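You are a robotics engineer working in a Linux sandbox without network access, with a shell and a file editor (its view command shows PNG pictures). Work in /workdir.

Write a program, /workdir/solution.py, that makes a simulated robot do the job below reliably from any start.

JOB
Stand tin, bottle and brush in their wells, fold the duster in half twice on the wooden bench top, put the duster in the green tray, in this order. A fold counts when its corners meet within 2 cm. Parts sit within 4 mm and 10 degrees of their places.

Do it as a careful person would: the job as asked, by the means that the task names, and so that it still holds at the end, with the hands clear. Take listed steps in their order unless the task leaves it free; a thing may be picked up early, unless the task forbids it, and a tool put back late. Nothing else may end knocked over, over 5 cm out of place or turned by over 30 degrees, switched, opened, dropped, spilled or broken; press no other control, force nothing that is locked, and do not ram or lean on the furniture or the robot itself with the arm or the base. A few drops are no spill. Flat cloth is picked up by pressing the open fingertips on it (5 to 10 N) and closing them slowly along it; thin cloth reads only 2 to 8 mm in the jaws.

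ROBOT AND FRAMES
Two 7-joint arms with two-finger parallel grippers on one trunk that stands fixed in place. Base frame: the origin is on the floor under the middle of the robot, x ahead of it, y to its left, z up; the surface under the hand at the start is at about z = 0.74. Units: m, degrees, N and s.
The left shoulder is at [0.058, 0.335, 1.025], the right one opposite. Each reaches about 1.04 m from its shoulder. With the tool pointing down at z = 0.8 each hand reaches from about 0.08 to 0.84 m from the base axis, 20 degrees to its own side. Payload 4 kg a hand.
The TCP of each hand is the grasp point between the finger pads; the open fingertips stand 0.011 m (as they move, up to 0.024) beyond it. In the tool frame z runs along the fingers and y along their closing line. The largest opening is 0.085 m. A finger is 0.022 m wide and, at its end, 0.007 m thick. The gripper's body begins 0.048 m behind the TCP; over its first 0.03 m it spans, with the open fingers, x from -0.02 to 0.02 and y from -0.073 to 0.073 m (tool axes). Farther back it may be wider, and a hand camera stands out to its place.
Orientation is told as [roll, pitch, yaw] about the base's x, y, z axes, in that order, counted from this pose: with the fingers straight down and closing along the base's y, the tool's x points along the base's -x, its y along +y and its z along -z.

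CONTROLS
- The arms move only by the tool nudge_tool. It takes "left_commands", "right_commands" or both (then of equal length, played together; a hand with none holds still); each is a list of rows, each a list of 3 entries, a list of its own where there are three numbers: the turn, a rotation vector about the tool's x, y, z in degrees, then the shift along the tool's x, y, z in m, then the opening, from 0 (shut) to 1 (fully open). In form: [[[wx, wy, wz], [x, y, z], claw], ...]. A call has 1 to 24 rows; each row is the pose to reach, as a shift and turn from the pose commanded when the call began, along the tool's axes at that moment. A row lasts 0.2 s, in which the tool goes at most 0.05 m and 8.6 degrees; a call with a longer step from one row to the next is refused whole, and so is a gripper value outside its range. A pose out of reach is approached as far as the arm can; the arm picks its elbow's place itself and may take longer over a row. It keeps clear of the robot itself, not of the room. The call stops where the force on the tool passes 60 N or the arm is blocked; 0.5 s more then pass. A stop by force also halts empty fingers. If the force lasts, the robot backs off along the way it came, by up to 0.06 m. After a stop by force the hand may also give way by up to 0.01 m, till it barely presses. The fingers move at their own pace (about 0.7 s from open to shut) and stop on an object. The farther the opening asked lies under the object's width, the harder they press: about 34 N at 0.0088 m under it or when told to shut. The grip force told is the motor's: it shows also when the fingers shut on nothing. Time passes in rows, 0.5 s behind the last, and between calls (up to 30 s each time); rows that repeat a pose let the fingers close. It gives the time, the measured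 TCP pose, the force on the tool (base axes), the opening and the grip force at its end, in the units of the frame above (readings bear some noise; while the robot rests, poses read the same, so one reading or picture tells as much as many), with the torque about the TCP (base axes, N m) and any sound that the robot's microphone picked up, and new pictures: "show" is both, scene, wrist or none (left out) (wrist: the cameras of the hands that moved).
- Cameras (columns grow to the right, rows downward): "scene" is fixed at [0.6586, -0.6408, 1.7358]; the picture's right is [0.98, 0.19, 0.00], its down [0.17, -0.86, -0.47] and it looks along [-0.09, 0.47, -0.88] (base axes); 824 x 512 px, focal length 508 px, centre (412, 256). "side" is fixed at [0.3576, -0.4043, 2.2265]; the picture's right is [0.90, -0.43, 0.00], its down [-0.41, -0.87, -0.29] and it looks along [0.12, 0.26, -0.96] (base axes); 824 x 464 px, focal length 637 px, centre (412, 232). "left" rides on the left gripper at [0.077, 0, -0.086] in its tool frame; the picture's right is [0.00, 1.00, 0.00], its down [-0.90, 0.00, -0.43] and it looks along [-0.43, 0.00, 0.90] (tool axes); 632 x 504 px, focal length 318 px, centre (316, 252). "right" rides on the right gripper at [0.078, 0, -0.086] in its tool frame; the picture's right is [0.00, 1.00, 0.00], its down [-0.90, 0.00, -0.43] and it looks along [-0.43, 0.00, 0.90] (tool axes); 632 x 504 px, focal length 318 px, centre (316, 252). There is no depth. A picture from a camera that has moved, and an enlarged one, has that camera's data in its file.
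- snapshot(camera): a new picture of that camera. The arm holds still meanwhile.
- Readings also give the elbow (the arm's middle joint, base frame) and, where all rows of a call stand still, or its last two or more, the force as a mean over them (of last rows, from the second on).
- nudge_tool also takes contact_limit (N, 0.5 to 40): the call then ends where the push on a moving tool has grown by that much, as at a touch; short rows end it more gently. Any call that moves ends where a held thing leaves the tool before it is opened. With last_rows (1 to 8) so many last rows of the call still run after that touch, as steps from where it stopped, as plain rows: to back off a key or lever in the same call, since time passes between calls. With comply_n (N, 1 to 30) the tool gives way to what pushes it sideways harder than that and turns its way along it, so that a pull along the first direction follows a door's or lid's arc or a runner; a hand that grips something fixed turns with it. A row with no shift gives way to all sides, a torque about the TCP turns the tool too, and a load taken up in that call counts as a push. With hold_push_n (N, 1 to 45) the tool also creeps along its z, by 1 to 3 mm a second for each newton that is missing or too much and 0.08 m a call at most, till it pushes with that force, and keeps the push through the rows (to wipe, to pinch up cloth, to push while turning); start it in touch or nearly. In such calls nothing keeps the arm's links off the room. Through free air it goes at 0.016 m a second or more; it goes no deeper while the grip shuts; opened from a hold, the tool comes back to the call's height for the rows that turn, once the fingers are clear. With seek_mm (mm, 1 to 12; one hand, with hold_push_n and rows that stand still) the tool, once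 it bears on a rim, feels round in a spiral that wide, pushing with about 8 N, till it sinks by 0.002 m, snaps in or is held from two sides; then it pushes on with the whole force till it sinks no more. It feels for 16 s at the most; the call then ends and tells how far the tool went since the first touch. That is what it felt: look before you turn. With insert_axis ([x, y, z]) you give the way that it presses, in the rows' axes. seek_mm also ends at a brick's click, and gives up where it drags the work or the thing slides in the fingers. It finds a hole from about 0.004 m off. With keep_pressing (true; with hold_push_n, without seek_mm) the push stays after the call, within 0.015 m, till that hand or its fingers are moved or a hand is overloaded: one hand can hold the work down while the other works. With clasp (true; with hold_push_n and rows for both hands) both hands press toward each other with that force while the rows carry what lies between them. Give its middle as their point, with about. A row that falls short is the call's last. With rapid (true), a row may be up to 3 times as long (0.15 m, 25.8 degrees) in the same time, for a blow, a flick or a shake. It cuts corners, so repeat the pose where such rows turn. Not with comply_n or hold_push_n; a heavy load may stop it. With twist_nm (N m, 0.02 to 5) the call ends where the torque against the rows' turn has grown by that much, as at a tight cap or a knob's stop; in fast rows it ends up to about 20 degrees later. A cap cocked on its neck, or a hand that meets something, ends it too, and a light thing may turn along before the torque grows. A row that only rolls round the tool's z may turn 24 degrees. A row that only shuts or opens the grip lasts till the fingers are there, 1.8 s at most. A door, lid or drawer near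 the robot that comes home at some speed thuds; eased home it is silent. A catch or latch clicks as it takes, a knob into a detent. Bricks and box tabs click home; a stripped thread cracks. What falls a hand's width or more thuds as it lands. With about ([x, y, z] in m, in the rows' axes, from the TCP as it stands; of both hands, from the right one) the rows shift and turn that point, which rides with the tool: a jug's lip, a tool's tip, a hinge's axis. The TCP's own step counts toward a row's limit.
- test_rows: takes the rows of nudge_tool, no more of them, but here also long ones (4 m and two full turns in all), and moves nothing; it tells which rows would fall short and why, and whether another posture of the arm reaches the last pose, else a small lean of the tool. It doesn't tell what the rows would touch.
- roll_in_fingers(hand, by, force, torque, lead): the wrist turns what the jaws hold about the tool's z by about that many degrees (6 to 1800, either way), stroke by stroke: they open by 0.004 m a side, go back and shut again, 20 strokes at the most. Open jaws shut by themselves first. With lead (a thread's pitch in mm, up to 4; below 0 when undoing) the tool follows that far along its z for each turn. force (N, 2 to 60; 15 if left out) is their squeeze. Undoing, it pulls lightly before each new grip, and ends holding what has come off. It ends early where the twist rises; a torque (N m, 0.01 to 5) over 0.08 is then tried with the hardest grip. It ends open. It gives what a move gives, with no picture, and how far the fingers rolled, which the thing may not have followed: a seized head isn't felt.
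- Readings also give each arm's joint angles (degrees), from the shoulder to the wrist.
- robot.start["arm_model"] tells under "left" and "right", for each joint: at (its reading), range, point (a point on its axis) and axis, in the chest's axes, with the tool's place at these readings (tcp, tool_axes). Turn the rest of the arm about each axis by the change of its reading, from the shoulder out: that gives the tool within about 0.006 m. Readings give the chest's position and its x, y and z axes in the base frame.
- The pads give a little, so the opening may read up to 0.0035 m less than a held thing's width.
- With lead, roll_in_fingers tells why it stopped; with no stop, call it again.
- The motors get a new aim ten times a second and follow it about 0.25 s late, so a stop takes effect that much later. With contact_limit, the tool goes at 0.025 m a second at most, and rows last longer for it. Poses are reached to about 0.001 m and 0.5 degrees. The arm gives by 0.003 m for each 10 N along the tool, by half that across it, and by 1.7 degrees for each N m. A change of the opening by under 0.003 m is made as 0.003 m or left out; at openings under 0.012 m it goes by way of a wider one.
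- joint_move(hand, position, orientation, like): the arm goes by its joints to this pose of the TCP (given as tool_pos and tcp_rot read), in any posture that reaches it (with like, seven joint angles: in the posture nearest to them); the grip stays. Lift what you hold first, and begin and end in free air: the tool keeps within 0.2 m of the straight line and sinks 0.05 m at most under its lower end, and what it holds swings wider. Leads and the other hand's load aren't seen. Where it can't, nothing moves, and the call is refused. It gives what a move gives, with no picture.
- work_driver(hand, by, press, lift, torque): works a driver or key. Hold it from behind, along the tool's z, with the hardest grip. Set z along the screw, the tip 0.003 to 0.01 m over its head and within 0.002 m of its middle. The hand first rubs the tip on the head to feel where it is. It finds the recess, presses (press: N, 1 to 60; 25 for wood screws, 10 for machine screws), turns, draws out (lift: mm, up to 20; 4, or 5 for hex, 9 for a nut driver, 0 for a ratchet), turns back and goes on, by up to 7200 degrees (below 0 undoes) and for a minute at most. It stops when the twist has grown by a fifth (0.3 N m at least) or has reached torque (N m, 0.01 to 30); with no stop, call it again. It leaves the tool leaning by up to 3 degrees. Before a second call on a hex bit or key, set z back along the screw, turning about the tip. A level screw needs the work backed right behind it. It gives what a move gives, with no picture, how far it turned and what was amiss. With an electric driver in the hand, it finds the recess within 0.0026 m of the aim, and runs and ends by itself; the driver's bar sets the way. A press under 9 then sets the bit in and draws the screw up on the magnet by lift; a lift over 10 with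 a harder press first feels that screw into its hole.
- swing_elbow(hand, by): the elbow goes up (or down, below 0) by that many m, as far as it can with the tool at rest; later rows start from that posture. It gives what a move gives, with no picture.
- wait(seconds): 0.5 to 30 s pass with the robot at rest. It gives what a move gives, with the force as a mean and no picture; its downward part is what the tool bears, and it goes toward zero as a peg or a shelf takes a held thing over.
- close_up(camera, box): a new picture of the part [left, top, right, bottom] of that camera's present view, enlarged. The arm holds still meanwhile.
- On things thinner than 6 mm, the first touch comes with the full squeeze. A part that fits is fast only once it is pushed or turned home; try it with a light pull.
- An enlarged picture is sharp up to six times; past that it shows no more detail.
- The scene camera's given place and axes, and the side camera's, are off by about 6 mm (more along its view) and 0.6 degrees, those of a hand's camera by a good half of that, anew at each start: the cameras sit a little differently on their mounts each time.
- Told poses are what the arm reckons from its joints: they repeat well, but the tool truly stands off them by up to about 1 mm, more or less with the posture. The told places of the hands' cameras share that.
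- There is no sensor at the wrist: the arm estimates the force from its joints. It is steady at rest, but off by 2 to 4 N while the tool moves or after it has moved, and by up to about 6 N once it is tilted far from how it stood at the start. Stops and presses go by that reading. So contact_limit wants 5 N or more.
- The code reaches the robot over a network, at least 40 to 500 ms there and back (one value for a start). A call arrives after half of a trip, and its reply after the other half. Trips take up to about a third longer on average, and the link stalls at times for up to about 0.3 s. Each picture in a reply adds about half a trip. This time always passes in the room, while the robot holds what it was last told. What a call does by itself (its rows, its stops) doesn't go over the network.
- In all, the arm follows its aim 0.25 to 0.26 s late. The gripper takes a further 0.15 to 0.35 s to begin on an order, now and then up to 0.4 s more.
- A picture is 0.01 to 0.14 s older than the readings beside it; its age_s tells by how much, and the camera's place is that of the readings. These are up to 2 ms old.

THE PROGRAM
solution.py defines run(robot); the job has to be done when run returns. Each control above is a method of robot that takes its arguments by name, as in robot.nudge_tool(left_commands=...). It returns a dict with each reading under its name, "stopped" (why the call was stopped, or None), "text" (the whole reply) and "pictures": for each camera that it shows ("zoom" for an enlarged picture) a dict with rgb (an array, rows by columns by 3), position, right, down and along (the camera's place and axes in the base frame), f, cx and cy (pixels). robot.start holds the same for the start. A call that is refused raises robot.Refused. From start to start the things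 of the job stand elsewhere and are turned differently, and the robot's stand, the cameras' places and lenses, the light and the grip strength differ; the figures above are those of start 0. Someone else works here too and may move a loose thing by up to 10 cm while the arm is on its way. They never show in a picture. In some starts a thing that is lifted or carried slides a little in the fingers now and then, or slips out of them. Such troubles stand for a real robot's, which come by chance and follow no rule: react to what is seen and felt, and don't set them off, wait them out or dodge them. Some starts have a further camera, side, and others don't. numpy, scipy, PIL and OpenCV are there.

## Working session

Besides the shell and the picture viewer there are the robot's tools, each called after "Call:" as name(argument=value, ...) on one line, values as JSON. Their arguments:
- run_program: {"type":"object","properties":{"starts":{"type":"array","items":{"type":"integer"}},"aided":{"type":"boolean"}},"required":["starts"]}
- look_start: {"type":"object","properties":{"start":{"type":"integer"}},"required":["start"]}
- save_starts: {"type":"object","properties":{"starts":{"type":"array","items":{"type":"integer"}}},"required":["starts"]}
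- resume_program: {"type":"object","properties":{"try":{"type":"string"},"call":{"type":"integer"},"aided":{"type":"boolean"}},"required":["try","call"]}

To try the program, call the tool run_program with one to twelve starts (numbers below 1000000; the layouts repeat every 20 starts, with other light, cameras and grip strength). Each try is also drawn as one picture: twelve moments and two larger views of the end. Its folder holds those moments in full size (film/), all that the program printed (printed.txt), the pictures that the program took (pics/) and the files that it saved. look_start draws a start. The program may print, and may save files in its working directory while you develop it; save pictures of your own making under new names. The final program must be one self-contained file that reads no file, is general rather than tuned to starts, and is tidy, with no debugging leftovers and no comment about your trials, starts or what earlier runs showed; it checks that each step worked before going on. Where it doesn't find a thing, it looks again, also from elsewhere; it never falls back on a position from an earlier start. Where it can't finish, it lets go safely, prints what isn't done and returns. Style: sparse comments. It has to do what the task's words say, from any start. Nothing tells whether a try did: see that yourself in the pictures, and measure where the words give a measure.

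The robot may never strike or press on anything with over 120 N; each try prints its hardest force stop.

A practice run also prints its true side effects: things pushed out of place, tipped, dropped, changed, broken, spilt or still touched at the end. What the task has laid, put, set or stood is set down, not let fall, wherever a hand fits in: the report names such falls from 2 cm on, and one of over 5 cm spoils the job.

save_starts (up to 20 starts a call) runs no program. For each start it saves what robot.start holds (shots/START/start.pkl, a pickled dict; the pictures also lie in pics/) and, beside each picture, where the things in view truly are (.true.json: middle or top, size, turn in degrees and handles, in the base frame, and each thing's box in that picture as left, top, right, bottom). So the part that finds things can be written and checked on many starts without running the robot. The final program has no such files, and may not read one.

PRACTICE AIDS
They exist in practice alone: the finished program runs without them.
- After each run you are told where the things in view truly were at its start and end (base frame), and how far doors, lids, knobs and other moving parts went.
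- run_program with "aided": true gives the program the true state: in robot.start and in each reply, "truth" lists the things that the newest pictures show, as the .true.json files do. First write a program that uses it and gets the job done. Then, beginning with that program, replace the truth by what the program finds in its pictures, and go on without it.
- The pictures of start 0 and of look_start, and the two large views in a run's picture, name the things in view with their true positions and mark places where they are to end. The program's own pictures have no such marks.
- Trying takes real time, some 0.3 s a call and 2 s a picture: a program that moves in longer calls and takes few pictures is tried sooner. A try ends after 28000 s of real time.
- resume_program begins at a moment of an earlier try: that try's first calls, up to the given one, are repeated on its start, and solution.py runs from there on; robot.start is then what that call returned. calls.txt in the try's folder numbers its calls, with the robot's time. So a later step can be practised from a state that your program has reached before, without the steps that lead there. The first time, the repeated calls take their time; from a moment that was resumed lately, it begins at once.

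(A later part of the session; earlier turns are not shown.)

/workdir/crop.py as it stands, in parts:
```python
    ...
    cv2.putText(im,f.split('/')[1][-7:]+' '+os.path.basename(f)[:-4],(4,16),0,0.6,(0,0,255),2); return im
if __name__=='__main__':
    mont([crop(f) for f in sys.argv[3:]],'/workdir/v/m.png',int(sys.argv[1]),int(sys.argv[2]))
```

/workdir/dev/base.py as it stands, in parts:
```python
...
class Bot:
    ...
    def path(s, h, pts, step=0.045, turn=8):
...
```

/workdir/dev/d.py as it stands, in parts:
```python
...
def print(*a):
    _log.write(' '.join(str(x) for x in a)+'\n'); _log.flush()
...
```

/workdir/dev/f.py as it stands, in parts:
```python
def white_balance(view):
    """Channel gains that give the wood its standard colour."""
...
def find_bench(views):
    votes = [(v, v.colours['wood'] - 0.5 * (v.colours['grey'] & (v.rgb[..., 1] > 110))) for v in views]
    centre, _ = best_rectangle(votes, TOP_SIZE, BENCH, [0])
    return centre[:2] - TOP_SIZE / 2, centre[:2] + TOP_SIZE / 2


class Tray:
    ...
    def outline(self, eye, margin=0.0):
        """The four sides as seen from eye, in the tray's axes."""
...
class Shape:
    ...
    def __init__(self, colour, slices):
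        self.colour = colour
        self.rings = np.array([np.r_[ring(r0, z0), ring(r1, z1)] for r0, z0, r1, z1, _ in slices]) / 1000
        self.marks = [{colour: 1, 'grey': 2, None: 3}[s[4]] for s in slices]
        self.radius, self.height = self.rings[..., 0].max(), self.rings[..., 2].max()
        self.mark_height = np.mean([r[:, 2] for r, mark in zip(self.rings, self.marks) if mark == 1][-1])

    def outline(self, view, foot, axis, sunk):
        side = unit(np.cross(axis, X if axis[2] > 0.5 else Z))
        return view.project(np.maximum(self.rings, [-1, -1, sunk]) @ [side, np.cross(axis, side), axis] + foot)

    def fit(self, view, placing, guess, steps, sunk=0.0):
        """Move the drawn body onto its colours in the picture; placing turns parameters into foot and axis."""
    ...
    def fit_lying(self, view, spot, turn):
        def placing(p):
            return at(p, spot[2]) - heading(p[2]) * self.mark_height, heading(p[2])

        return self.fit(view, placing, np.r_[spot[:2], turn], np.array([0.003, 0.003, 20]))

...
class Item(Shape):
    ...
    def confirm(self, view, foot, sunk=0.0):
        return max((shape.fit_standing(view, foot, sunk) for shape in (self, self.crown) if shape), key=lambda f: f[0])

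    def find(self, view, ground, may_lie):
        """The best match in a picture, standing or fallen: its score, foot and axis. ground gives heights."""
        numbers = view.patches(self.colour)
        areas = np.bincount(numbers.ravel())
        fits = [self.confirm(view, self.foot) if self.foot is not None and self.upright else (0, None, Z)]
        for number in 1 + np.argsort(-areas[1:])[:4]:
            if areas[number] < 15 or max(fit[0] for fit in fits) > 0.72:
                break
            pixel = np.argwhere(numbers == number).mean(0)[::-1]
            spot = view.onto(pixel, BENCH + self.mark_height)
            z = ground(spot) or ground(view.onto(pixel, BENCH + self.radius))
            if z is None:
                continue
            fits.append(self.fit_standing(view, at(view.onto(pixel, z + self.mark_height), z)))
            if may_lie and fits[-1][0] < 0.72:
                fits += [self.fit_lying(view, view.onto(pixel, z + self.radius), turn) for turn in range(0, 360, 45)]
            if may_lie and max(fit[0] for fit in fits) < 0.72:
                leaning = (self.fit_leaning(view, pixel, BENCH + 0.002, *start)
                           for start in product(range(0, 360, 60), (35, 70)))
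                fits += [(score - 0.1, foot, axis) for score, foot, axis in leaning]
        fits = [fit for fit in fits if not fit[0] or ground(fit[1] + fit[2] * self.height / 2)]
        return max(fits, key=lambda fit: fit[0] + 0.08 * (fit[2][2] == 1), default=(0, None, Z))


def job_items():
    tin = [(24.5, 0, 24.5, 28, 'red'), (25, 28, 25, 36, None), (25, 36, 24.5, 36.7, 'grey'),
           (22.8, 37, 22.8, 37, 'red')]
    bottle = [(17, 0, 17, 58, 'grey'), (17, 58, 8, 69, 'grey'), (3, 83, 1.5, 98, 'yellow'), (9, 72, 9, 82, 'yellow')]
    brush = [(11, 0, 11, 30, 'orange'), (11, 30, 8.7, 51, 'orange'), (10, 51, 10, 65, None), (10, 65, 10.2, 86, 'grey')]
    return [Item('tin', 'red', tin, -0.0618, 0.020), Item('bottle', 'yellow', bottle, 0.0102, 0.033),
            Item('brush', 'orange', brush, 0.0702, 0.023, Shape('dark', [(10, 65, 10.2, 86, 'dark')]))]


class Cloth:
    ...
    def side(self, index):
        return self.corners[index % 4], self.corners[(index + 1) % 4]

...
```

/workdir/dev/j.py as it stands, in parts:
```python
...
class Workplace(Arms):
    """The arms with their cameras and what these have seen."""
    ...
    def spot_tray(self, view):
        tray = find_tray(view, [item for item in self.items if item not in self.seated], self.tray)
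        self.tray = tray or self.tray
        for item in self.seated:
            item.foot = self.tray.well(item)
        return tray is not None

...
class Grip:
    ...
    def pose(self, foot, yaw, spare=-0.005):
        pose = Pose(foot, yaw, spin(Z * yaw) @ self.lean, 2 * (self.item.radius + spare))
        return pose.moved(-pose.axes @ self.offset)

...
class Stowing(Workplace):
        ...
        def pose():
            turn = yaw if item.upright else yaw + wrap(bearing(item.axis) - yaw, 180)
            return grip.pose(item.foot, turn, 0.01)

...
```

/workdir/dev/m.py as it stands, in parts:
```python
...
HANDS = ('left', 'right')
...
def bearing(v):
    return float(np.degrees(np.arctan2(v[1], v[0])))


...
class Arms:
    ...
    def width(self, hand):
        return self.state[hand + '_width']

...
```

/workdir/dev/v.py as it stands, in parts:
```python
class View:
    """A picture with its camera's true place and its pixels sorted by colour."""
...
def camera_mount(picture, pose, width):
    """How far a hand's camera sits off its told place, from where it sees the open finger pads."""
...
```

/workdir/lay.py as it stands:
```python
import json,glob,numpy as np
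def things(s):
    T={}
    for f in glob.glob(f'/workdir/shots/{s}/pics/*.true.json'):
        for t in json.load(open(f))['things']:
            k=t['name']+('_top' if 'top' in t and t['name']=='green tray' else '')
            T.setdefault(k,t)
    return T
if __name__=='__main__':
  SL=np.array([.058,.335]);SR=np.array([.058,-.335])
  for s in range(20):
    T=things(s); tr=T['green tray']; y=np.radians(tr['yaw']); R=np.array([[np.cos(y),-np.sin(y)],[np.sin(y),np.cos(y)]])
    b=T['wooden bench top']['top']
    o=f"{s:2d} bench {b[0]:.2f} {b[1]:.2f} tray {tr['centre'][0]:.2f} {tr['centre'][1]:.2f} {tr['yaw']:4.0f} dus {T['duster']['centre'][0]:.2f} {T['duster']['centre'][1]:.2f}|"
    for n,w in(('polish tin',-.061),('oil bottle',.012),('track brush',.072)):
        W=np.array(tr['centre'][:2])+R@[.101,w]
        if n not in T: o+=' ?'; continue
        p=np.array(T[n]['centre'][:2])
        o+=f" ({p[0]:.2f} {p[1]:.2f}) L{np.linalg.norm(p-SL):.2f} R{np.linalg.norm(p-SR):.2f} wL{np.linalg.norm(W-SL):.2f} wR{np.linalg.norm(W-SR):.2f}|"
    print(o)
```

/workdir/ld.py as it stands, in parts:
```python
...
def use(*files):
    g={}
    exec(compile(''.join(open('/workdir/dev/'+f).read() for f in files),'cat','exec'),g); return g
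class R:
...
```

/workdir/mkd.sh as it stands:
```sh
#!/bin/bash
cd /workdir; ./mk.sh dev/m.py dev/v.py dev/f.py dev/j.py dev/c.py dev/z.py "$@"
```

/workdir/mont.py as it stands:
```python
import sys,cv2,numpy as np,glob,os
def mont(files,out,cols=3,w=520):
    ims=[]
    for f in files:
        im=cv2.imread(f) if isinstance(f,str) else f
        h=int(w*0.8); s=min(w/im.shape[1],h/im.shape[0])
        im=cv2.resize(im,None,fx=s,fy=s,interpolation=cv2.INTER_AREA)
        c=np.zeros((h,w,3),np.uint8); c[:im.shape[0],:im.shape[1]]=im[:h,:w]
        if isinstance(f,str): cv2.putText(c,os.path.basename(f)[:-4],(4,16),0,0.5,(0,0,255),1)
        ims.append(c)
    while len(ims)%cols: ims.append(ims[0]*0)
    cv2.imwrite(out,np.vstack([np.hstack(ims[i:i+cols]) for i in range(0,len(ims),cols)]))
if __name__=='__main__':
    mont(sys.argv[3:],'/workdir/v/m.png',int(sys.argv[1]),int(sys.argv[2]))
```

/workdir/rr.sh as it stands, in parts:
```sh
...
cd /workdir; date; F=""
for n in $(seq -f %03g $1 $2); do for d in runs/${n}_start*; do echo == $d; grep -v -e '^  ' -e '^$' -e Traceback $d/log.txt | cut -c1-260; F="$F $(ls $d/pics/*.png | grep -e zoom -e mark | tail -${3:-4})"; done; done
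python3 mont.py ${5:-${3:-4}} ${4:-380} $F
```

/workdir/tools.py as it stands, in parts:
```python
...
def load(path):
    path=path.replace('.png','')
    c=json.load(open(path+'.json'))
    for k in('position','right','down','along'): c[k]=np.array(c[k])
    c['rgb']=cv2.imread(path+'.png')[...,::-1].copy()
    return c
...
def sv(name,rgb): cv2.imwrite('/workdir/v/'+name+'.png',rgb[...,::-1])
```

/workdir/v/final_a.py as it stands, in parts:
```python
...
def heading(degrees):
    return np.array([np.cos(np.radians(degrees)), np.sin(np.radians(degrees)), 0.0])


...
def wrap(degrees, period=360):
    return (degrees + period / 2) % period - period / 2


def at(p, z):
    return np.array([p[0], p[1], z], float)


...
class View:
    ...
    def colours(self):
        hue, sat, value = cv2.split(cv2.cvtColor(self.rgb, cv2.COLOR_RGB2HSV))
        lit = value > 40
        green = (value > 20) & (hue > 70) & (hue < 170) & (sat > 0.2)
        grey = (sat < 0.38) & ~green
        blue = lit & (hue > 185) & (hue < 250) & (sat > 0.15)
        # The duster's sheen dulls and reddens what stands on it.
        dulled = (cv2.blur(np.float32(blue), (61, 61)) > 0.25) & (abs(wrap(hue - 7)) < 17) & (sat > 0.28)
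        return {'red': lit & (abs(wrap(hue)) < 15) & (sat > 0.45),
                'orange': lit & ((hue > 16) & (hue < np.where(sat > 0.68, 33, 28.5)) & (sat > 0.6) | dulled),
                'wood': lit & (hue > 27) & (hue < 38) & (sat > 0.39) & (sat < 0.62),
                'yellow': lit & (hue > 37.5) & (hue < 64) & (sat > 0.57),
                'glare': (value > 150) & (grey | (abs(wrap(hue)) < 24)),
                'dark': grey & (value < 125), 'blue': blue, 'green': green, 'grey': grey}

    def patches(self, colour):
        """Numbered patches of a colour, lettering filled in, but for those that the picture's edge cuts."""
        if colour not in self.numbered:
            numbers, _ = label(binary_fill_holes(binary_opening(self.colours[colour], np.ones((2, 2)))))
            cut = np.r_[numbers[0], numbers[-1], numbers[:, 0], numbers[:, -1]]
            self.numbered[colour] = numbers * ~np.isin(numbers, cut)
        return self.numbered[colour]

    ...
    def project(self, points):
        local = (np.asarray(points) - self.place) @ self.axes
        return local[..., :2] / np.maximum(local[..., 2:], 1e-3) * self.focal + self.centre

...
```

View /workdir/runs/056_start506/film.png

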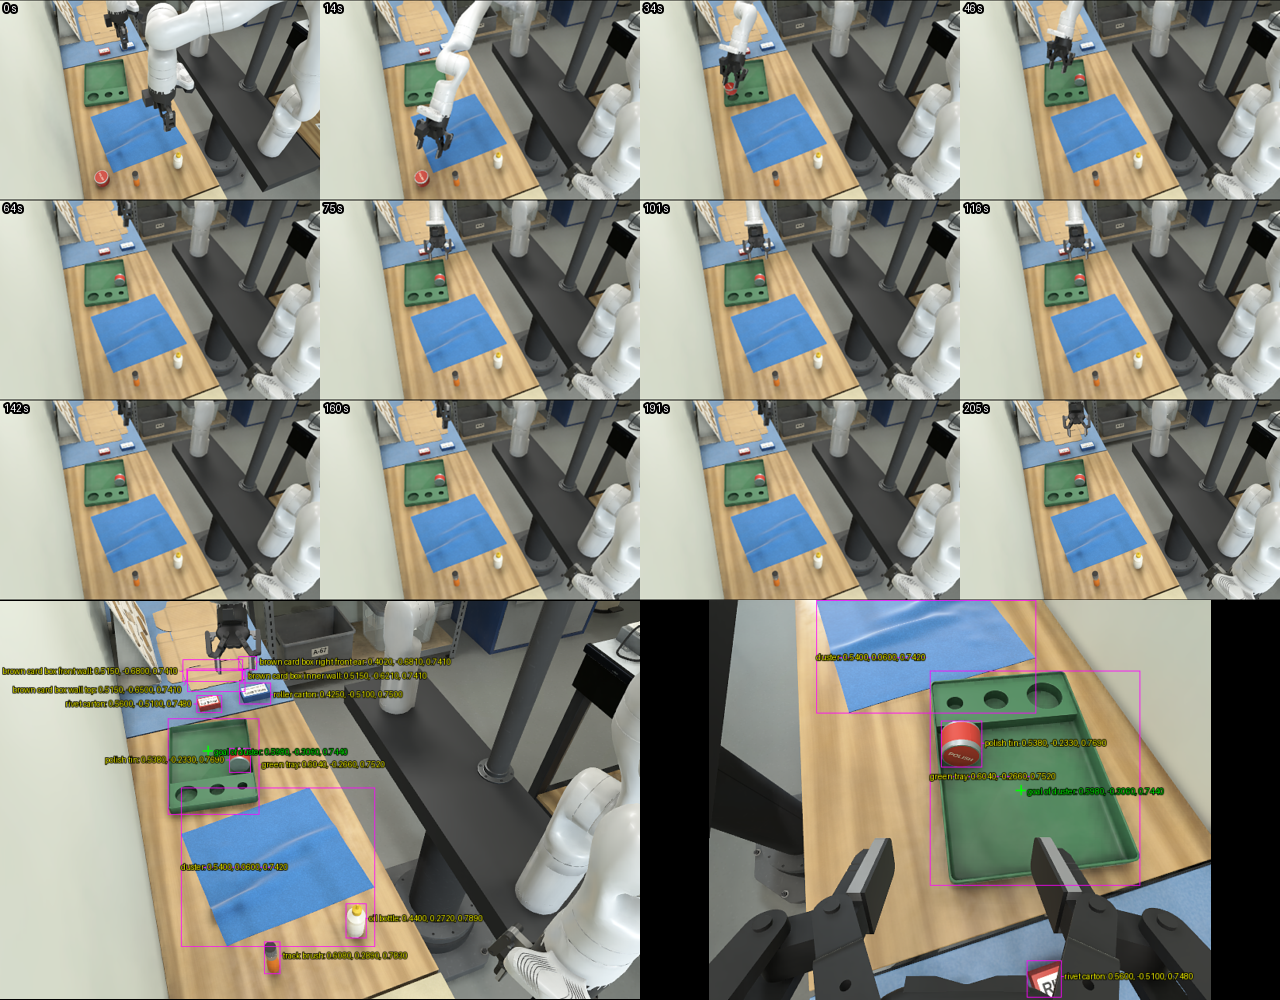

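```bash
cd /workdir; P=runs/056_start506/pics; python3 mont.py 4 400 $P/025_right.png $P/027_right.png $P/037_right.png $P/040_right.png $P/043_right.png $P/047_right.png $P/050_right.png $P/052_right.png; cat $P/043_right.json | head -c 900; cat ld.py; cat tools.py | head -60
```

```text
{"position": [0.5805, -0.166, 0.9639], "right": [0.9751, -0.0653, -0.2123], "down": [0.0306, -0.907, 0.4199], "along": [-0.22, -0.4159, -0.8824], "f": 317.6, "cx": 316.0, "cy": 252.0, "age_s": 0.126}import pickle,os,json,glob,time,sys
from tools import load,sv
from lay import things
def use(*files):
    g={}
    exec(compile(''.join(open('/workdir/dev/'+f).read() for f in files),'cat','exec'),g); return g
class R:
    Refused=ValueError
    def __init__(s,n): s.start=pickle.load(open(f'/workdir/shots/{n}/start.pkl','rb'))
STARTS=sorted(int(x) for x in os.listdir('/workdir/shots'))
import json,cv2,numpy as np,pickle,glob,os
def load(path):
    path=path.replace('.png','')
    c=json.load(open(path+'.json'))
    for k in('position','right','down','along'): c[k]=np.array(c[k])
    c['rgb']=cv2.imread(path+'.png')[...,::-1].copy()
    return c
def proj(c,P):
    d=np.asarray(P,float)-c['position']; z=d@c['along']
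    return np.stack([c['cx']+c['f']*(d@c['right'])/z,c['cy']+c['f']*(d@c['down'])/z],-1)
def ortho(c,ctr,half,z,res=0.0005,yaw=0):
    n=int(2*half/res); a=(np.arange(n)-n/2+.5)*res
    U,V=np.meshgrid(a,-a); cs,sn=np.cos(np.radians(yaw)),np.sin(np.radians(yaw))
    P=np.stack([ctr[0]+cs*U-sn*V,ctr[1]+sn*U+cs*V,U*0+z],-1)
    uv=proj(c,P).astype(np.float32)-0.5
    return cv2.remap(c['rgb'],uv[...,0],uv[...,1],cv2.INTER_LINEAR)
def sv(name,rgb): cv2.imwrite('/workdir/v/'+name+'.png',rgb[...,::-1])
```

View /workdir/v/m.png

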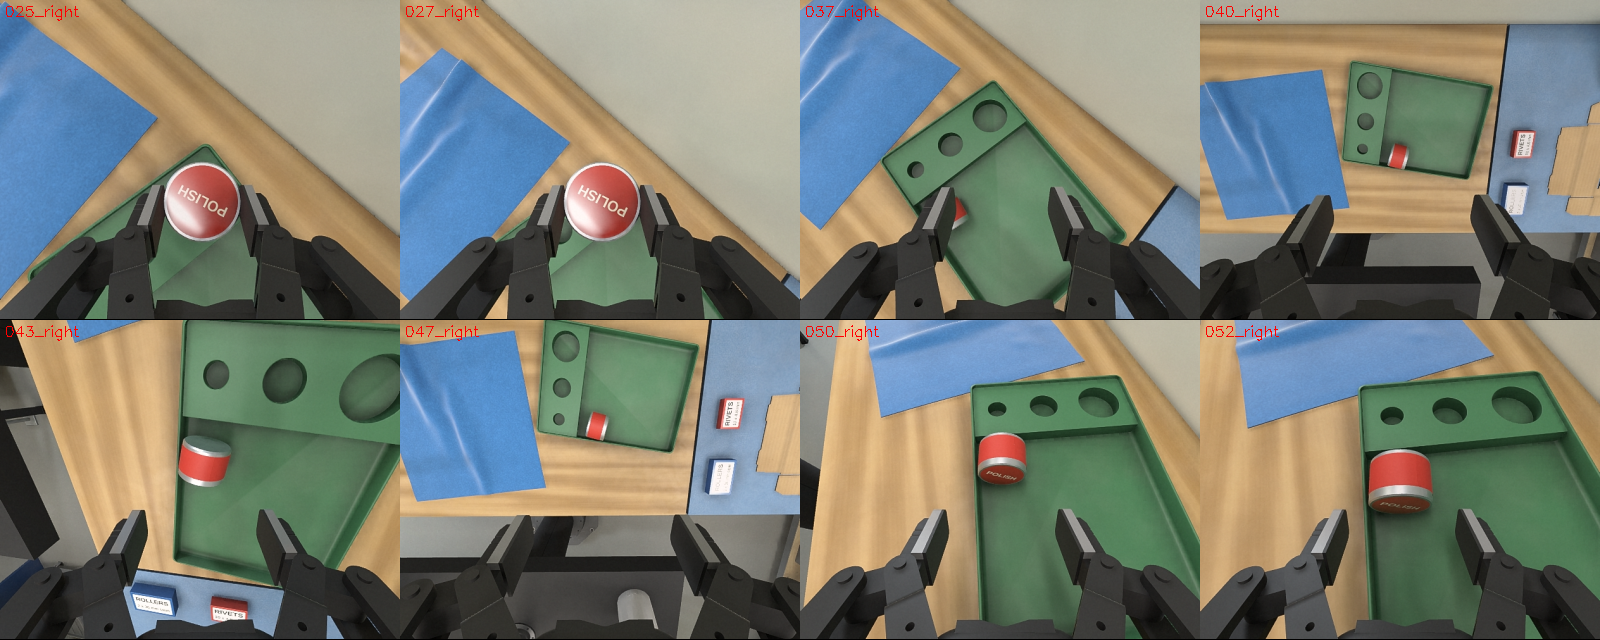

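Call:
save_starts(starts=[506,503,505])

```text
shots/506: start.pkl, pics/000_scene.true.json, pics/000_right.true.json, pics/000_left.true.json, pics/000_side.true.json
shots/503: start.pkl, pics/000_scene.true.json, pics/000_right.true.json, pics/000_left.true.json, pics/000_side.true.json
shots/505: start.pkl, pics/000_scene.true.json, pics/000_right.true.json, pics/000_left.true.json, pics/000_side.true.json
```

```bash
cd /workdir; cat > t30.py <<'E'
from ld import *
import numpy as np
g=use('m.py','v.py','f.py','j.py'); globals().update(g)
n=506; P=f'runs/056_start{n}/pics/'
a=Workplace(R(n))
for hand in HANDS:
    pic=a.state['pictures'][hand]; a.mount[hand]=camera_mount(pic,a.pose(hand),a.width(hand)); a.gains[hand]=white_balance(View(pic,a.mount[hand]))
def V(k,h='right'): return View(load(P+f'{k:03d}_{h}.png'),a.mount[h],a.gains[h])
a.low,a.high=find_bench([V(4,'left'),V(5)]); a.spot_tray(V(5)); print(a.tray.origin,a.tray.yaw)
for k in (25,27): print(k,a.spot_tray(V(k)))
tin=a.items[0]; out=[]
for k in (37,40,43,47,50,52,56,59,61,94,98):
    v=V(k); s,f,ax=tin.find(v,a.ground,True)
    print(k,round(s,2),f if f is None else np.round(f+ax*.0185,4),np.round(ax,2),round(bearing(ax)))
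    if f is not None:
        im=v.raw.copy(); o=tin.outline(v,f,ax,0); c=o.reshape(-1,2).mean(0).astype(int)
        x0,y0=c-60; crop=cv2.resize(cv2.copyMakeBorder(im,60,60,60,60,0)[y0+60:y0+180,x0+60:x0+180],None,fx=3,fy=3,interpolation=cv2.INTER_CUBIC)
        for r,col in ((o[0][:25],(255,255,0)),(o[-1][:25],(0,255,255))): cv2.polylines(crop,[np.int32((r-[x0,y0]+.5)*3)],True,col,1)
        out.append(crop)
while len(out)%4: out.append(out[0]*0)
sv('m',np.vstack([np.hstack(out[i:i+4]) for i in range(0,len(out),4)]))
E
python3 t30.py
```

```text
[ 0.60250922 -0.26779266  0.74      ] 80.61169196120713
25 False
27 False
37 0.12 [ 0.5476 -0.232   0.7625] [0. 0. 1.] 0
40 0.71 [ 0.5355 -0.2341  0.769 ] [-0.07 -1.    0.  ] -94
43 0.53 [ 0.5353 -0.2375  0.7625] [0. 0. 1.] 0
47 0.77 [ 0.5351 -0.2356  0.769 ] [-0.24 -0.97  0.  ] -104
50 0.69 [ 0.5375 -0.2346  0.769 ] [-0.28 -0.96  0.  ] -106
52 0.48 [ 0.5388 -0.2301  0.7625] [0. 0. 1.] 0
56 0.81 [ 0.5352 -0.2353  0.769 ] [-0.26 -0.97  0.  ] -105
59 0.74 [ 0.5372 -0.2344  0.769 ] [-0.27 -0.96  0.  ] -105
61 0.49 [ 0.5389 -0.229   0.7625] [0. 0. 1.] 0
94 0.68 [ 0.5388 -0.2309  0.7703] [ 0.38  0.9  -0.23] 67
98 0.53 [ 0.5353 -0.2364  0.7625] [0. 0. 1.] 0
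```

View /workdir/v/m.png

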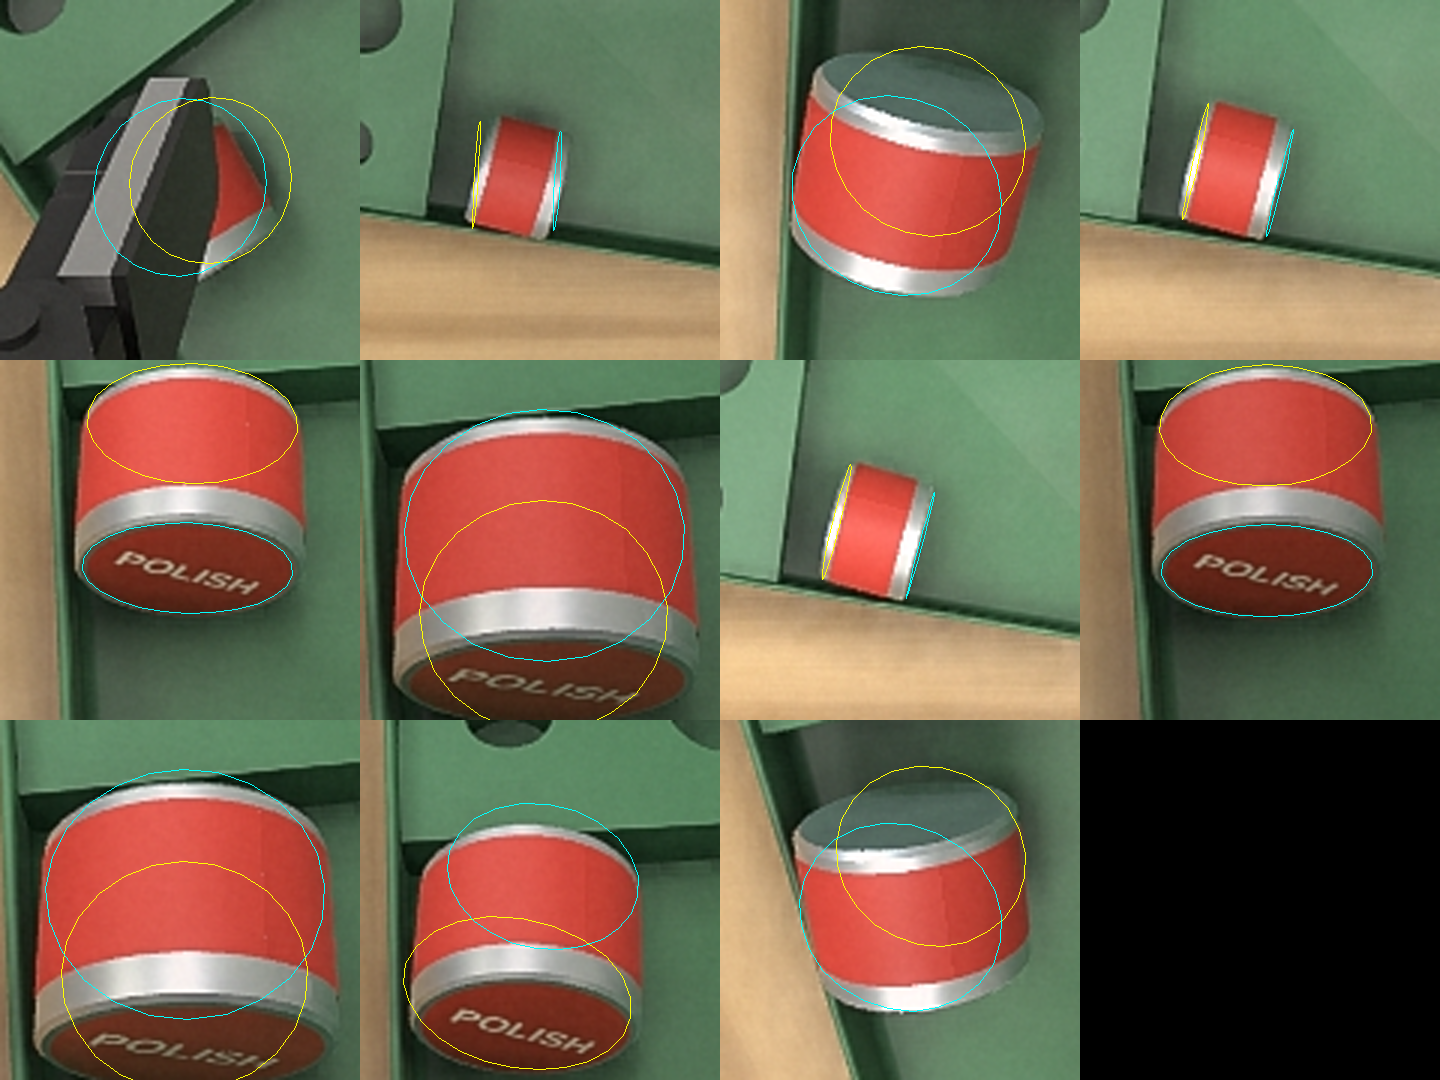

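```bash
cd /workdir; ls runs/051_start438/pics | head -20 | tr '\n' ' '; grep -l LYING runs/0[345]*/log.txt | tr '\n' ' '; ls shots | tr '\n' ' '; python3 -c "
import pickle; m=pickle.load(open('mounts.pkl','rb')); print(type(m), list(m)[:5])"
```

```text
000_left.json 000_left.png 000_right.json 000_right.png 000_scene.json 000_scene.png 000_side.json 000_side.png 004_left.json 004_left.png 005_right.json 005_right.png 008_right.json 008_right.png 010_right.json 010_right.png 026_right.json 026_right.png 033_right.json 033_right.png runs/044_start246/log.txt runs/044_start261/log.txt runs/045_start246/log.txt runs/046_start246/log.txt runs/050_start436/log.txt 0 1 10 11 12 120 121 122 123 124 125 126 127 128 129 13 130 131 132 133 134 135 136 137 138 139 14 15 16 17 18 19 2 3 4 420 421 422 424 426 427 430 433 435 436 437 438 443 445 448 449 451 452 454 459 5 503 505 506 6 7 8 9 <class 'dict'> [(0, 'left'), (0, 'right'), (1, 'left'), (1, 'right'), (2, 'left')]
```

Call:
save_starts(starts=[246,261])

```text
shots/246: start.pkl, pics/000_scene.true.json, pics/000_right.true.json, pics/000_left.true.json, pics/000_side.true.json
shots/261: start.pkl, pics/000_scene.true.json, pics/000_right.true.json, pics/000_left.true.json, pics/000_side.true.json
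```

```bash
cd /workdir; cp dev/f.py dev/f_a.py; cp dev/j.py dev/j_a.py; cp dev/c.py dev/c_a.py; python3 - <<'E'
def rep(p,a,b):
    s=open(p).read(); assert s.count(a)==1,(p,a); open(p,'w').write(s.replace(a,b))
p='dev/f.py'
rep(p,"""        self.mark_height = np.mean([r[:, 2] for r, mark in zip(self.rings, self.marks) if mark == 1][-1])
""","""        heights = np.array([r[:, 2] for r, mark in zip(self.rings, self.marks) if mark == 1])
        # Where on its axis the colour shows, from above and from the side.
        self.mark_height = heights[-1].mean()
        self.mark_middle = np.average(heights.mean(1), weights=np.ptp(heights, axis=1))
""")
rep(p,"""            return at(p, spot[2]) - heading(p[2]) * self.mark_height, heading(p[2])
""","""            return at(p, spot[2]) - heading(p[2]) * self.mark_middle, heading(p[2])
""")
rep(p,"""    tin = [(24.5, 0, 24.5, 28, 'red'), (25, 28, 25, 36, None), (25, 36, 24.5, 36.7, 'grey'),
           (22.8, 37, 22.8, 37, 'red')]
""","""    tin = [(24.5, 0, 24.5, 3, None), (24.5, 3, 24.5, 28, 'red'), (25, 28, 25, 36, None), (25, 36, 24.5, 36.7, 'grey'),
           (22.8, 37, 22.8, 37, 'red')]
""")
rep(p,"""        fits = [self.confirm(view, self.foot) if self.foot is not None and self.upright else (0, None, Z)]
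""","""        fits = [(0, None, Z)]
        if self.foot is not None and self.upright:
            fits.append(self.confirm(view, self.foot))
        elif self.foot is not None:
            fits.append(self.fit_lying(view, self.foot + self.axis * self.mark_middle, bearing(self.axis)))
""")
rep(p,"""key=lambda fit: fit[0] + 0.08 * (fit[2][2] == 1), default=(0, None, Z))""","""key=lambda fit: fit[0] + 0.08 * (fit[2][2] == 1))""")
E
python3 t30.py; sed -i 's/^    v=V(k); s,f,ax=tin.find(v,a.ground,True)$/    v=V(k); s,f,ax=tin.find(v,a.ground,True)\n    if len(sys.argv)>1 and s>.62: tin.foot,tin.axis=f,ax/' t30.py; python3 t30.py 1
```

```text
[ 0.60250922 -0.26779266  0.74      ] 80.61169196120713
25 False
27 False
37 0.21 [ 0.555  -0.2367  0.769 ] [-0.82  0.57  0.  ] 145
40 0.81 [ 0.5353 -0.2341  0.769 ] [-0.29 -0.96  0.  ] -107
43 0.85 [ 0.5366 -0.2335  0.769 ] [-0.33 -0.94  0.  ] -109
47 0.79 [ 0.5352 -0.2348  0.769 ] [-0.27 -0.96  0.  ] -105
50 0.71 [ 0.5375 -0.2343  0.769 ] [-0.28 -0.96  0.  ] -106
52 0.7 [ 0.5371 -0.2356  0.769 ] [0.25 0.97 0.  ] 76
56 0.83 [ 0.5354 -0.2345  0.769 ] [-0.3  -0.96  0.  ] -107
59 0.77 [ 0.5372 -0.2344  0.769 ] [-0.28 -0.96  0.  ] -106
61 0.67 [ 0.5362 -0.2385  0.7706] [ 0.23  0.94 -0.25] 76
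94 0.7 [ 0.5373 -0.2345  0.769 ] [-0.28 -0.96  0.  ] -106
98 0.84 [ 0.5369 -0.2331  0.769 ] [-0.34 -0.94  0.  ] -110
[ 0.60250922 -0.26779266  0.74      ] 80.61169196120713
25 False
27 False
37 0.21 [ 0.555  -0.2367  0.769 ] [-0.82  0.57  0.  ] 145
40 0.81 [ 0.5353 -0.2341  0.769 ] [-0.29 -0.96  0.  ] -107
43 0.83 [ 0.5374 -0.2336  0.769 ] [-0.3  -0.95  0.  ] -107
47 0.79 [ 0.5353 -0.2346  0.769 ] [-0.28 -0.96  0.  ] -106
50 0.71 [ 0.5375 -0.2343  0.769 ] [-0.28 -0.96  0.  ] -106
52 0.7 [ 0.5371 -0.2356  0.769 ] [0.25 0.97 0.  ] 76
56 0.75 [ 0.5355 -0.2342  0.769 ] [0.34 0.94 0.  ] 70
59 0.77 [ 0.5372 -0.2344  0.769 ] [-0.28 -0.96  0.  ] -106
61 0.67 [ 0.5362 -0.2385  0.7706] [ 0.23  0.94 -0.25] 76
94 0.7 [ 0.5373 -0.2345  0.769 ] [-0.28 -0.96  0.  ] -106
98 0.83 [ 0.5374 -0.2329  0.769 ] [-0.37 -0.93  0.  ] -112
```

```bash
cd /workdir; cat >> t30.py <<'E'
out=[]
for k in (50,52,61,94,56,43):
    v=V(k); foot=np.array([.538,-.233,.769])-heading(-105)*.0185
    sp=foot+heading(-105)*tin.mark_middle
    print(k,[round(tin.fit_lying(v,sp,t)[0],2) for t in (-105,75)])
    c=v.project(foot+heading(-105)*.0185).astype(int); x0,y0=c-70
    m=np.uint8(np.stack([v.patches('red')>0,v.colours['grey'],v.colours['glare']],-1))*255
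    out.append(np.vstack([cv2.resize(i[y0:y0+140,x0:x0+140],None,fx=2,fy=2) for i in (v.raw,m)]))
sv('m',np.hstack(out))
E
python3 t30.py | tail -6
```

```text
50 [np.float64(0.7), np.float64(0.39)]
52 [np.float64(0.54), np.float64(0.56)]
61 [np.float64(0.53), np.float64(0.56)]
94 [np.float64(0.7), np.float64(0.39)]
56 [np.float64(0.83), np.float64(0.68)]
43 [np.float64(0.84), np.float64(0.51)]
```

View /workdir/v/m.png

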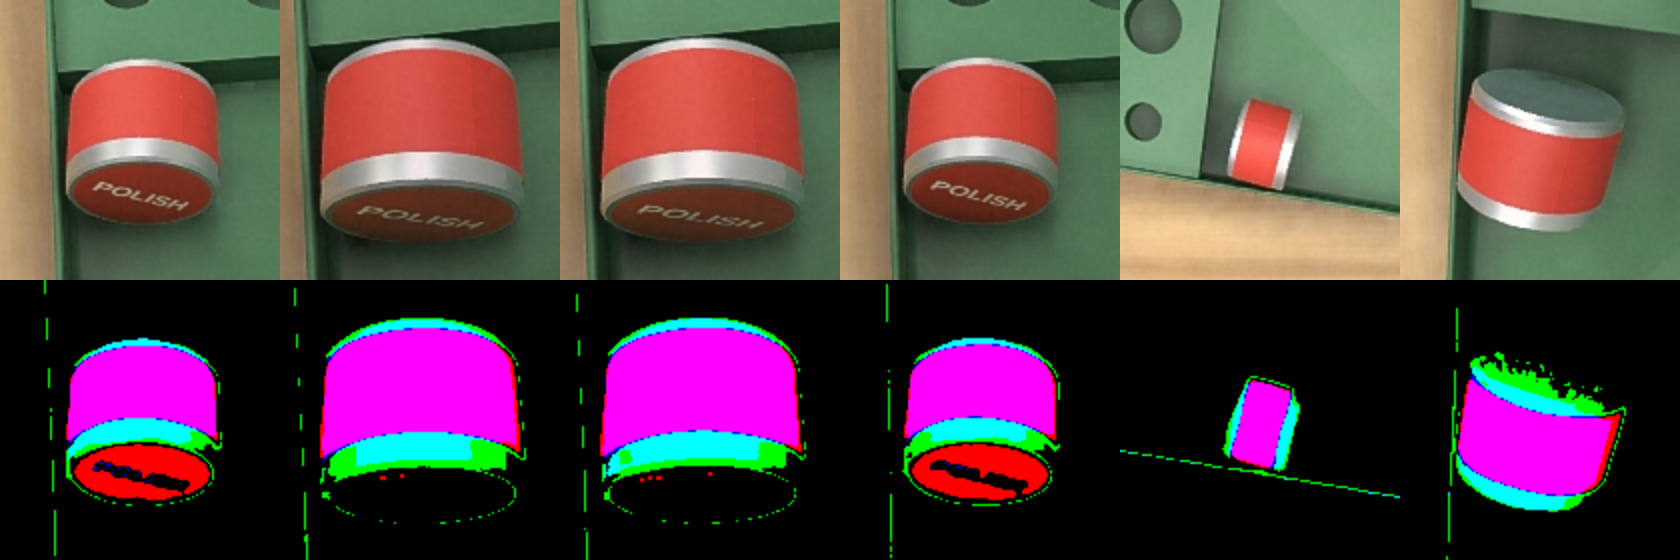

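```bash
cd /workdir; python3 - <<'E'
def rep(p,a,b):
    s=open(p).read(); assert s.count(a)==1,(p,a); open(p,'w').write(s.replace(a,b))
p='dev/f.py'
rep(p,"""        fits = [(0, None, Z)]
        if self.foot is not None and self.upright:
            fits.append(self.confirm(view, self.foot))
        elif self.foot is not None:
            fits.append(self.fit_lying(view, self.foot + self.axis * self.mark_middle, bearing(self.axis)))
""","""        fits = [self.confirm(view, self.foot) if self.foot is not None and self.upright else (0, None, Z)]
""")
rep(p,"""key=lambda fit: fit[0] + 0.08 * (fit[2][2] == 1))""","""key=lambda fit: fit[0] + 0.08 * (fit[2][2] == 1), default=(0, None, Z))""")
rep('dev/v.py',"""'glare': (value > 150) & (grey | (abs(wrap(hue)) < 24)),""","""'glare': (value > 150) & grey | lit & (abs(wrap(hue)) < np.where(value > 130, 24, 28)),""")
E
python3 t30.py
cat > t31.py <<'E'
from ld import *
import numpy as np, subprocess
from multiprocessing import Pool
old=open('v/final_a.py').read()
def work(d):
    n=int(d.split('start')[1]); res=[]
    G=[{},use('m.py','v.py','f.py','j.py')]; exec(old,G[0])
    g=G[1]; a=g['Workplace'](R(n))
    for hand in g['HANDS']:
        pic=a.state['pictures'][hand]; a.mount[hand]=g['camera_mount'](pic,a.pose(hand),a.width(hand)); a.gains[hand]=g['white_balance'](g['View'](pic,a.mount[hand]))
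    files=sorted(f for f in glob.glob(d+'/pics/*.png') if ('left' in f or 'right' in f) and '/000_' not in f)
    V=lambda g,f:g['View'](load(f),a.mount['left' if 'left' in f else 'right'],a.gains['left' if 'left' in f else 'right'])
    a.low,a.high=g['find_bench']([V(g,f) for f in files[:2]]); [a.spot_tray(V(g,f)) for f in files[:2]]
    sel=files[:8] if len(sys.argv)<3 else files[2:22]
    for f in sel:
      for i in ([0] if len(sys.argv)<3 else [1,2]):
        r=[G[k]['job_items']()[i].find(V(G[k],f),a.ground,len(sys.argv)>2) for k in (0,1)]
        if max(r[0][0],r[1][0])>.5: res.append((n,f[-13:-4],i,r))
    return res
if __name__=='__main__':
    ds=[d for d in sorted(glob.glob(sys.argv[1])) if os.path.exists('shots/'+d.split('start')[1])]
    with Pool(8) as p: out=sum(p.map(work,ds),[])
    d=np.array([r[1][0]-r[0][0] for *_,r in out]); e=np.array([np.linalg.norm(r[1][1]-r[0][1]) if r[0][1] is not None and r[1][1] is not None else 0 for *_,r in out])
    print(len(out),d.mean(),d.min(),d.max(),np.percentile(e,[50,90,99]))
    for (n,f,i,r),dd,ee in zip(out,d,e):
        if abs(dd)>.04 or ee>.002: print(n,f,i,'%.2f %.2f %.1f'%(r[0][0],r[1][0],ee*1000),np.round(r[0][2],1),np.round(r[1][2],1))
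E
nproc; time python3 t31.py 'runs/05[016]_start*'
```

```text
[ 0.60250922 -0.26779266  0.74      ] 80.61169196120713
25 False
27 False
37 0.24 [ 0.555  -0.2365  0.769 ] [-0.83  0.56  0.  ] 146
40 0.82 [ 0.5351 -0.2339  0.769 ] [-0.28 -0.96  0.  ] -106
43 0.84 [ 0.537  -0.2334  0.769 ] [-0.35 -0.94  0.  ] -110
47 0.79 [ 0.5354 -0.2346  0.769 ] [-0.28 -0.96  0.  ] -106
50 0.76 [ 0.5375 -0.2345  0.769 ] [-0.28 -0.96  0.  ] -106
52 0.71 [ 0.5368 -0.2354  0.769 ] [0.23 0.97 0.  ] 76
56 0.83 [ 0.5348 -0.2344  0.769 ] [-0.3  -0.95  0.  ] -108
59 0.79 [ 0.5374 -0.2343  0.769 ] [-0.28 -0.96  0.  ] -106
61 0.7 [ 0.5373 -0.2344  0.769 ] [-0.28 -0.96  0.  ] -107
94 0.77 [ 0.5374 -0.2346  0.769 ] [-0.28 -0.96  0.  ] -106
98 0.84 [ 0.5368 -0.2333  0.769 ] [-0.33 -0.95  0.  ] -109
50 [np.float64(0.76), np.float64(0.41)]
52 [np.float64(0.7), np.float64(0.56)]
61 [np.float64(0.7), np.float64(0.56)]
94 [np.float64(0.77), np.float64(0.39)]
56 [np.float64(0.83), np.float64(0.68)]
43 [np.float64(0.84), np.float64(0.51)]
2
136 0.012867564849335935 -0.016765424207713764 0.09924814636574875 [8.50591808e-05 5.18230834e-04 2.40599431e-03]
420 /004_left 0 0.88 0.94 0.2 [0. 0. 1.] [0. 0. 1.]
427 /028_left 0 0.53 0.55 6.4 [0. 0. 1.] [0. 0. 1.]
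436 /004_left 0 0.84 0.94 0.2 [0. 0. 1.] [0. 0. 1.]
437 /004_left 0 0.91 0.95 0.2 [0. 0. 1.] [0. 0. 1.]
436 /004_left 0 0.84 0.94 0.1 [0. 0. 1.] [0. 0. 1.]
437 /004_left 0 0.91 0.96 0.3 [0. 0. 1.] [0. 0. 1.]
443 /004_left 0 0.91 0.96 0.1 [0. 0. 1.] [0. 0. 1.]
445 /004_left 0 0.91 0.95 0.3 [0. 0. 1.] [0. 0. 1.]
448 027_right 0 0.55 0.57 2.7 [0. 0. 1.] [0. 0. 1.]
449 /004_left 0 0.90 0.95 0.1 [0. 0. 1.] [0. 0. 1.]
451 /004_left 0 0.91 0.95 0.2 [0. 0. 1.] [0. 0. 1.]
452 /004_left 0 0.91 0.95 0.2 [0. 0. 1.] [0. 0. 1.]
459 051_right 0 0.90 0.96 0.1 [0. 0. 1.] [0. 0. 1.]
real	0m54.561s
user	1m37.778s
sys	0m8.865s
```

```bash
cd /workdir; python3 - <<'E'
def rep(p,a,b):
    s=open(p).read(); assert s.count(a)==1,(p,a); open(p,'w').write(s.replace(a,b))
p='dev/f.py'
rep(p,"""    tin = [(24.5, 0, 24.5, 3, None), (24.5, 3, 24.5, 28, 'red'), (25, 28, 25, 36, None), (25, 36, 24.5, 36.7, 'grey'),
           (22.8, 37, 22.8, 37, 'red')]
""","""    tin = [(24.5, 0, 24.5, 3, 'grey'), (24.5, 3, 24.5, 28, 'red'), (25, 28, 25, 36.7, 'grey'),
           (22.8, 37, 22.8, 37, 'red')]
""")
E
python3 t30.py; sed -i 's/abs(dd)>.04 or/dd<-.03 or/' t31.py; python3 t31.py 'runs/05[016]_start*'
```

```text
[ 0.60250922 -0.26779266  0.74      ] 80.61169196120713
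25 False
27 False
37 0.14 [ 0.5481 -0.232   0.7625] [0. 0. 1.] 0
40 0.83 [ 0.5349 -0.2352  0.769 ] [-0.27 -0.96  0.  ] -106
43 0.76 [ 0.5368 -0.2361  0.769 ] [-0.27 -0.96  0.  ] -105
47 0.75 [ 0.5351 -0.2355  0.769 ] [-0.26 -0.96  0.  ] -105
50 0.76 [ 0.5372 -0.2351  0.769 ] [-0.27 -0.96  0.  ] -106
52 0.72 [ 0.5373 -0.235   0.769 ] [-0.26 -0.97  0.  ] -105
56 0.8 [ 0.5352 -0.2354  0.769 ] [-0.25 -0.97  0.  ] -105
59 0.79 [ 0.5373 -0.235   0.769 ] [-0.27 -0.96  0.  ] -106
61 0.72 [ 0.5369 -0.2351  0.769 ] [-0.26 -0.97  0.  ] -105
94 0.77 [ 0.5374 -0.2351  0.769 ] [-0.28 -0.96  0.  ] -106
98 0.78 [ 0.5369 -0.2362  0.769 ] [-0.26 -0.97  0.  ] -105
50 [np.float64(0.77), np.float64(0.47)]
52 [np.float64(0.72), np.float64(0.71)]
61 [np.float64(0.72), np.float64(0.71)]
94 [np.float64(0.77), np.float64(0.47)]
56 [np.float64(0.8), np.float64(0.76)]
43 [np.float64(0.76), np.float64(0.56)]
136 -0.003431380657916061 -0.07442846838908113 0.060096900129585684 [0.00020164 0.00101008 0.00532857]
420 036_right 0 0.69 0.68 2.5 [0. 0. 1.] [0. 0. 1.]
421 /004_left 0 0.94 0.89 0.2 [0. 0. 1.] [0. 0. 1.]
424 029_right 0 0.62 0.63 2.3 [0. 0. 1.] [0. 0. 1.]
427 /004_left 0 0.93 0.89 0.2 [0. 0. 1.] [0. 0. 1.]
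436 008_right 0 0.96 0.91 0.3 [0. 0. 1.] [0. 0. 1.]
436 010_right 0 0.96 0.90 0.2 [0. 0. 1.] [0. 0. 1.]
436 040_right 0 0.55 0.55 9.2 [0. 0. 1.] [0. 0. 1.]
437 036_right 0 0.68 0.67 3.5 [0. 0. 1.] [0. 0. 1.]
438 008_right 0 0.95 0.89 0.2 [0. 0. 1.] [0. 0. 1.]
436 008_right 0 0.96 0.91 0.2 [0. 0. 1.] [0. 0. 1.]
436 010_right 0 0.97 0.90 0.2 [0. 0. 1.] [0. 0. 1.]
436 029_right 0 0.70 0.65 2.5 [0. 0. 1.] [0. 0. 1.]
438 008_right 0 0.95 0.89 0.3 [0. 0. 1.] [0. 0. 1.]
443 008_right 0 0.93 0.90 0.2 [0. 0. 1.] [0. 0. 1.]
448 027_right 0 0.55 0.59 2.8 [0. 0. 1.] [0. 0. 1.]
449 032_right 0 0.49 0.54 6.1 [0. 0. 1.] [0. 0. 1.]
451 008_right 0 0.93 0.89 0.4 [0. 0. 1.] [0. 0. 1.]
459 /004_left 0 0.93 0.90 0.2 [0. 0. 1.] [0. 0. 1.]
459 /030_left 0 0.59 0.59 3.9 [0. 0. 1.] [0. 0. 1.]
503 008_right 0 0.94 0.90 0.4 [0. 0. 1.] [0. 0. 1.]
503 010_right 0 0.91 0.88 0.2 [0. 0. 1.] [0. 0. 1.]
503 014_right 0 0.96 0.88 0.1 [0. 0. 1.] [0. 0. 1.]
503 /019_left 0 0.96 0.91 0.2 [0. 0. 1.] [0. 0. 1.]
506 /004_left 0 0.93 0.90 0.1 [0. 0. 1.] [0. 0. 1.]
506 008_right 0 0.95 0.90 0.1 [0. 0. 1.] [0. 0. 1.]
```

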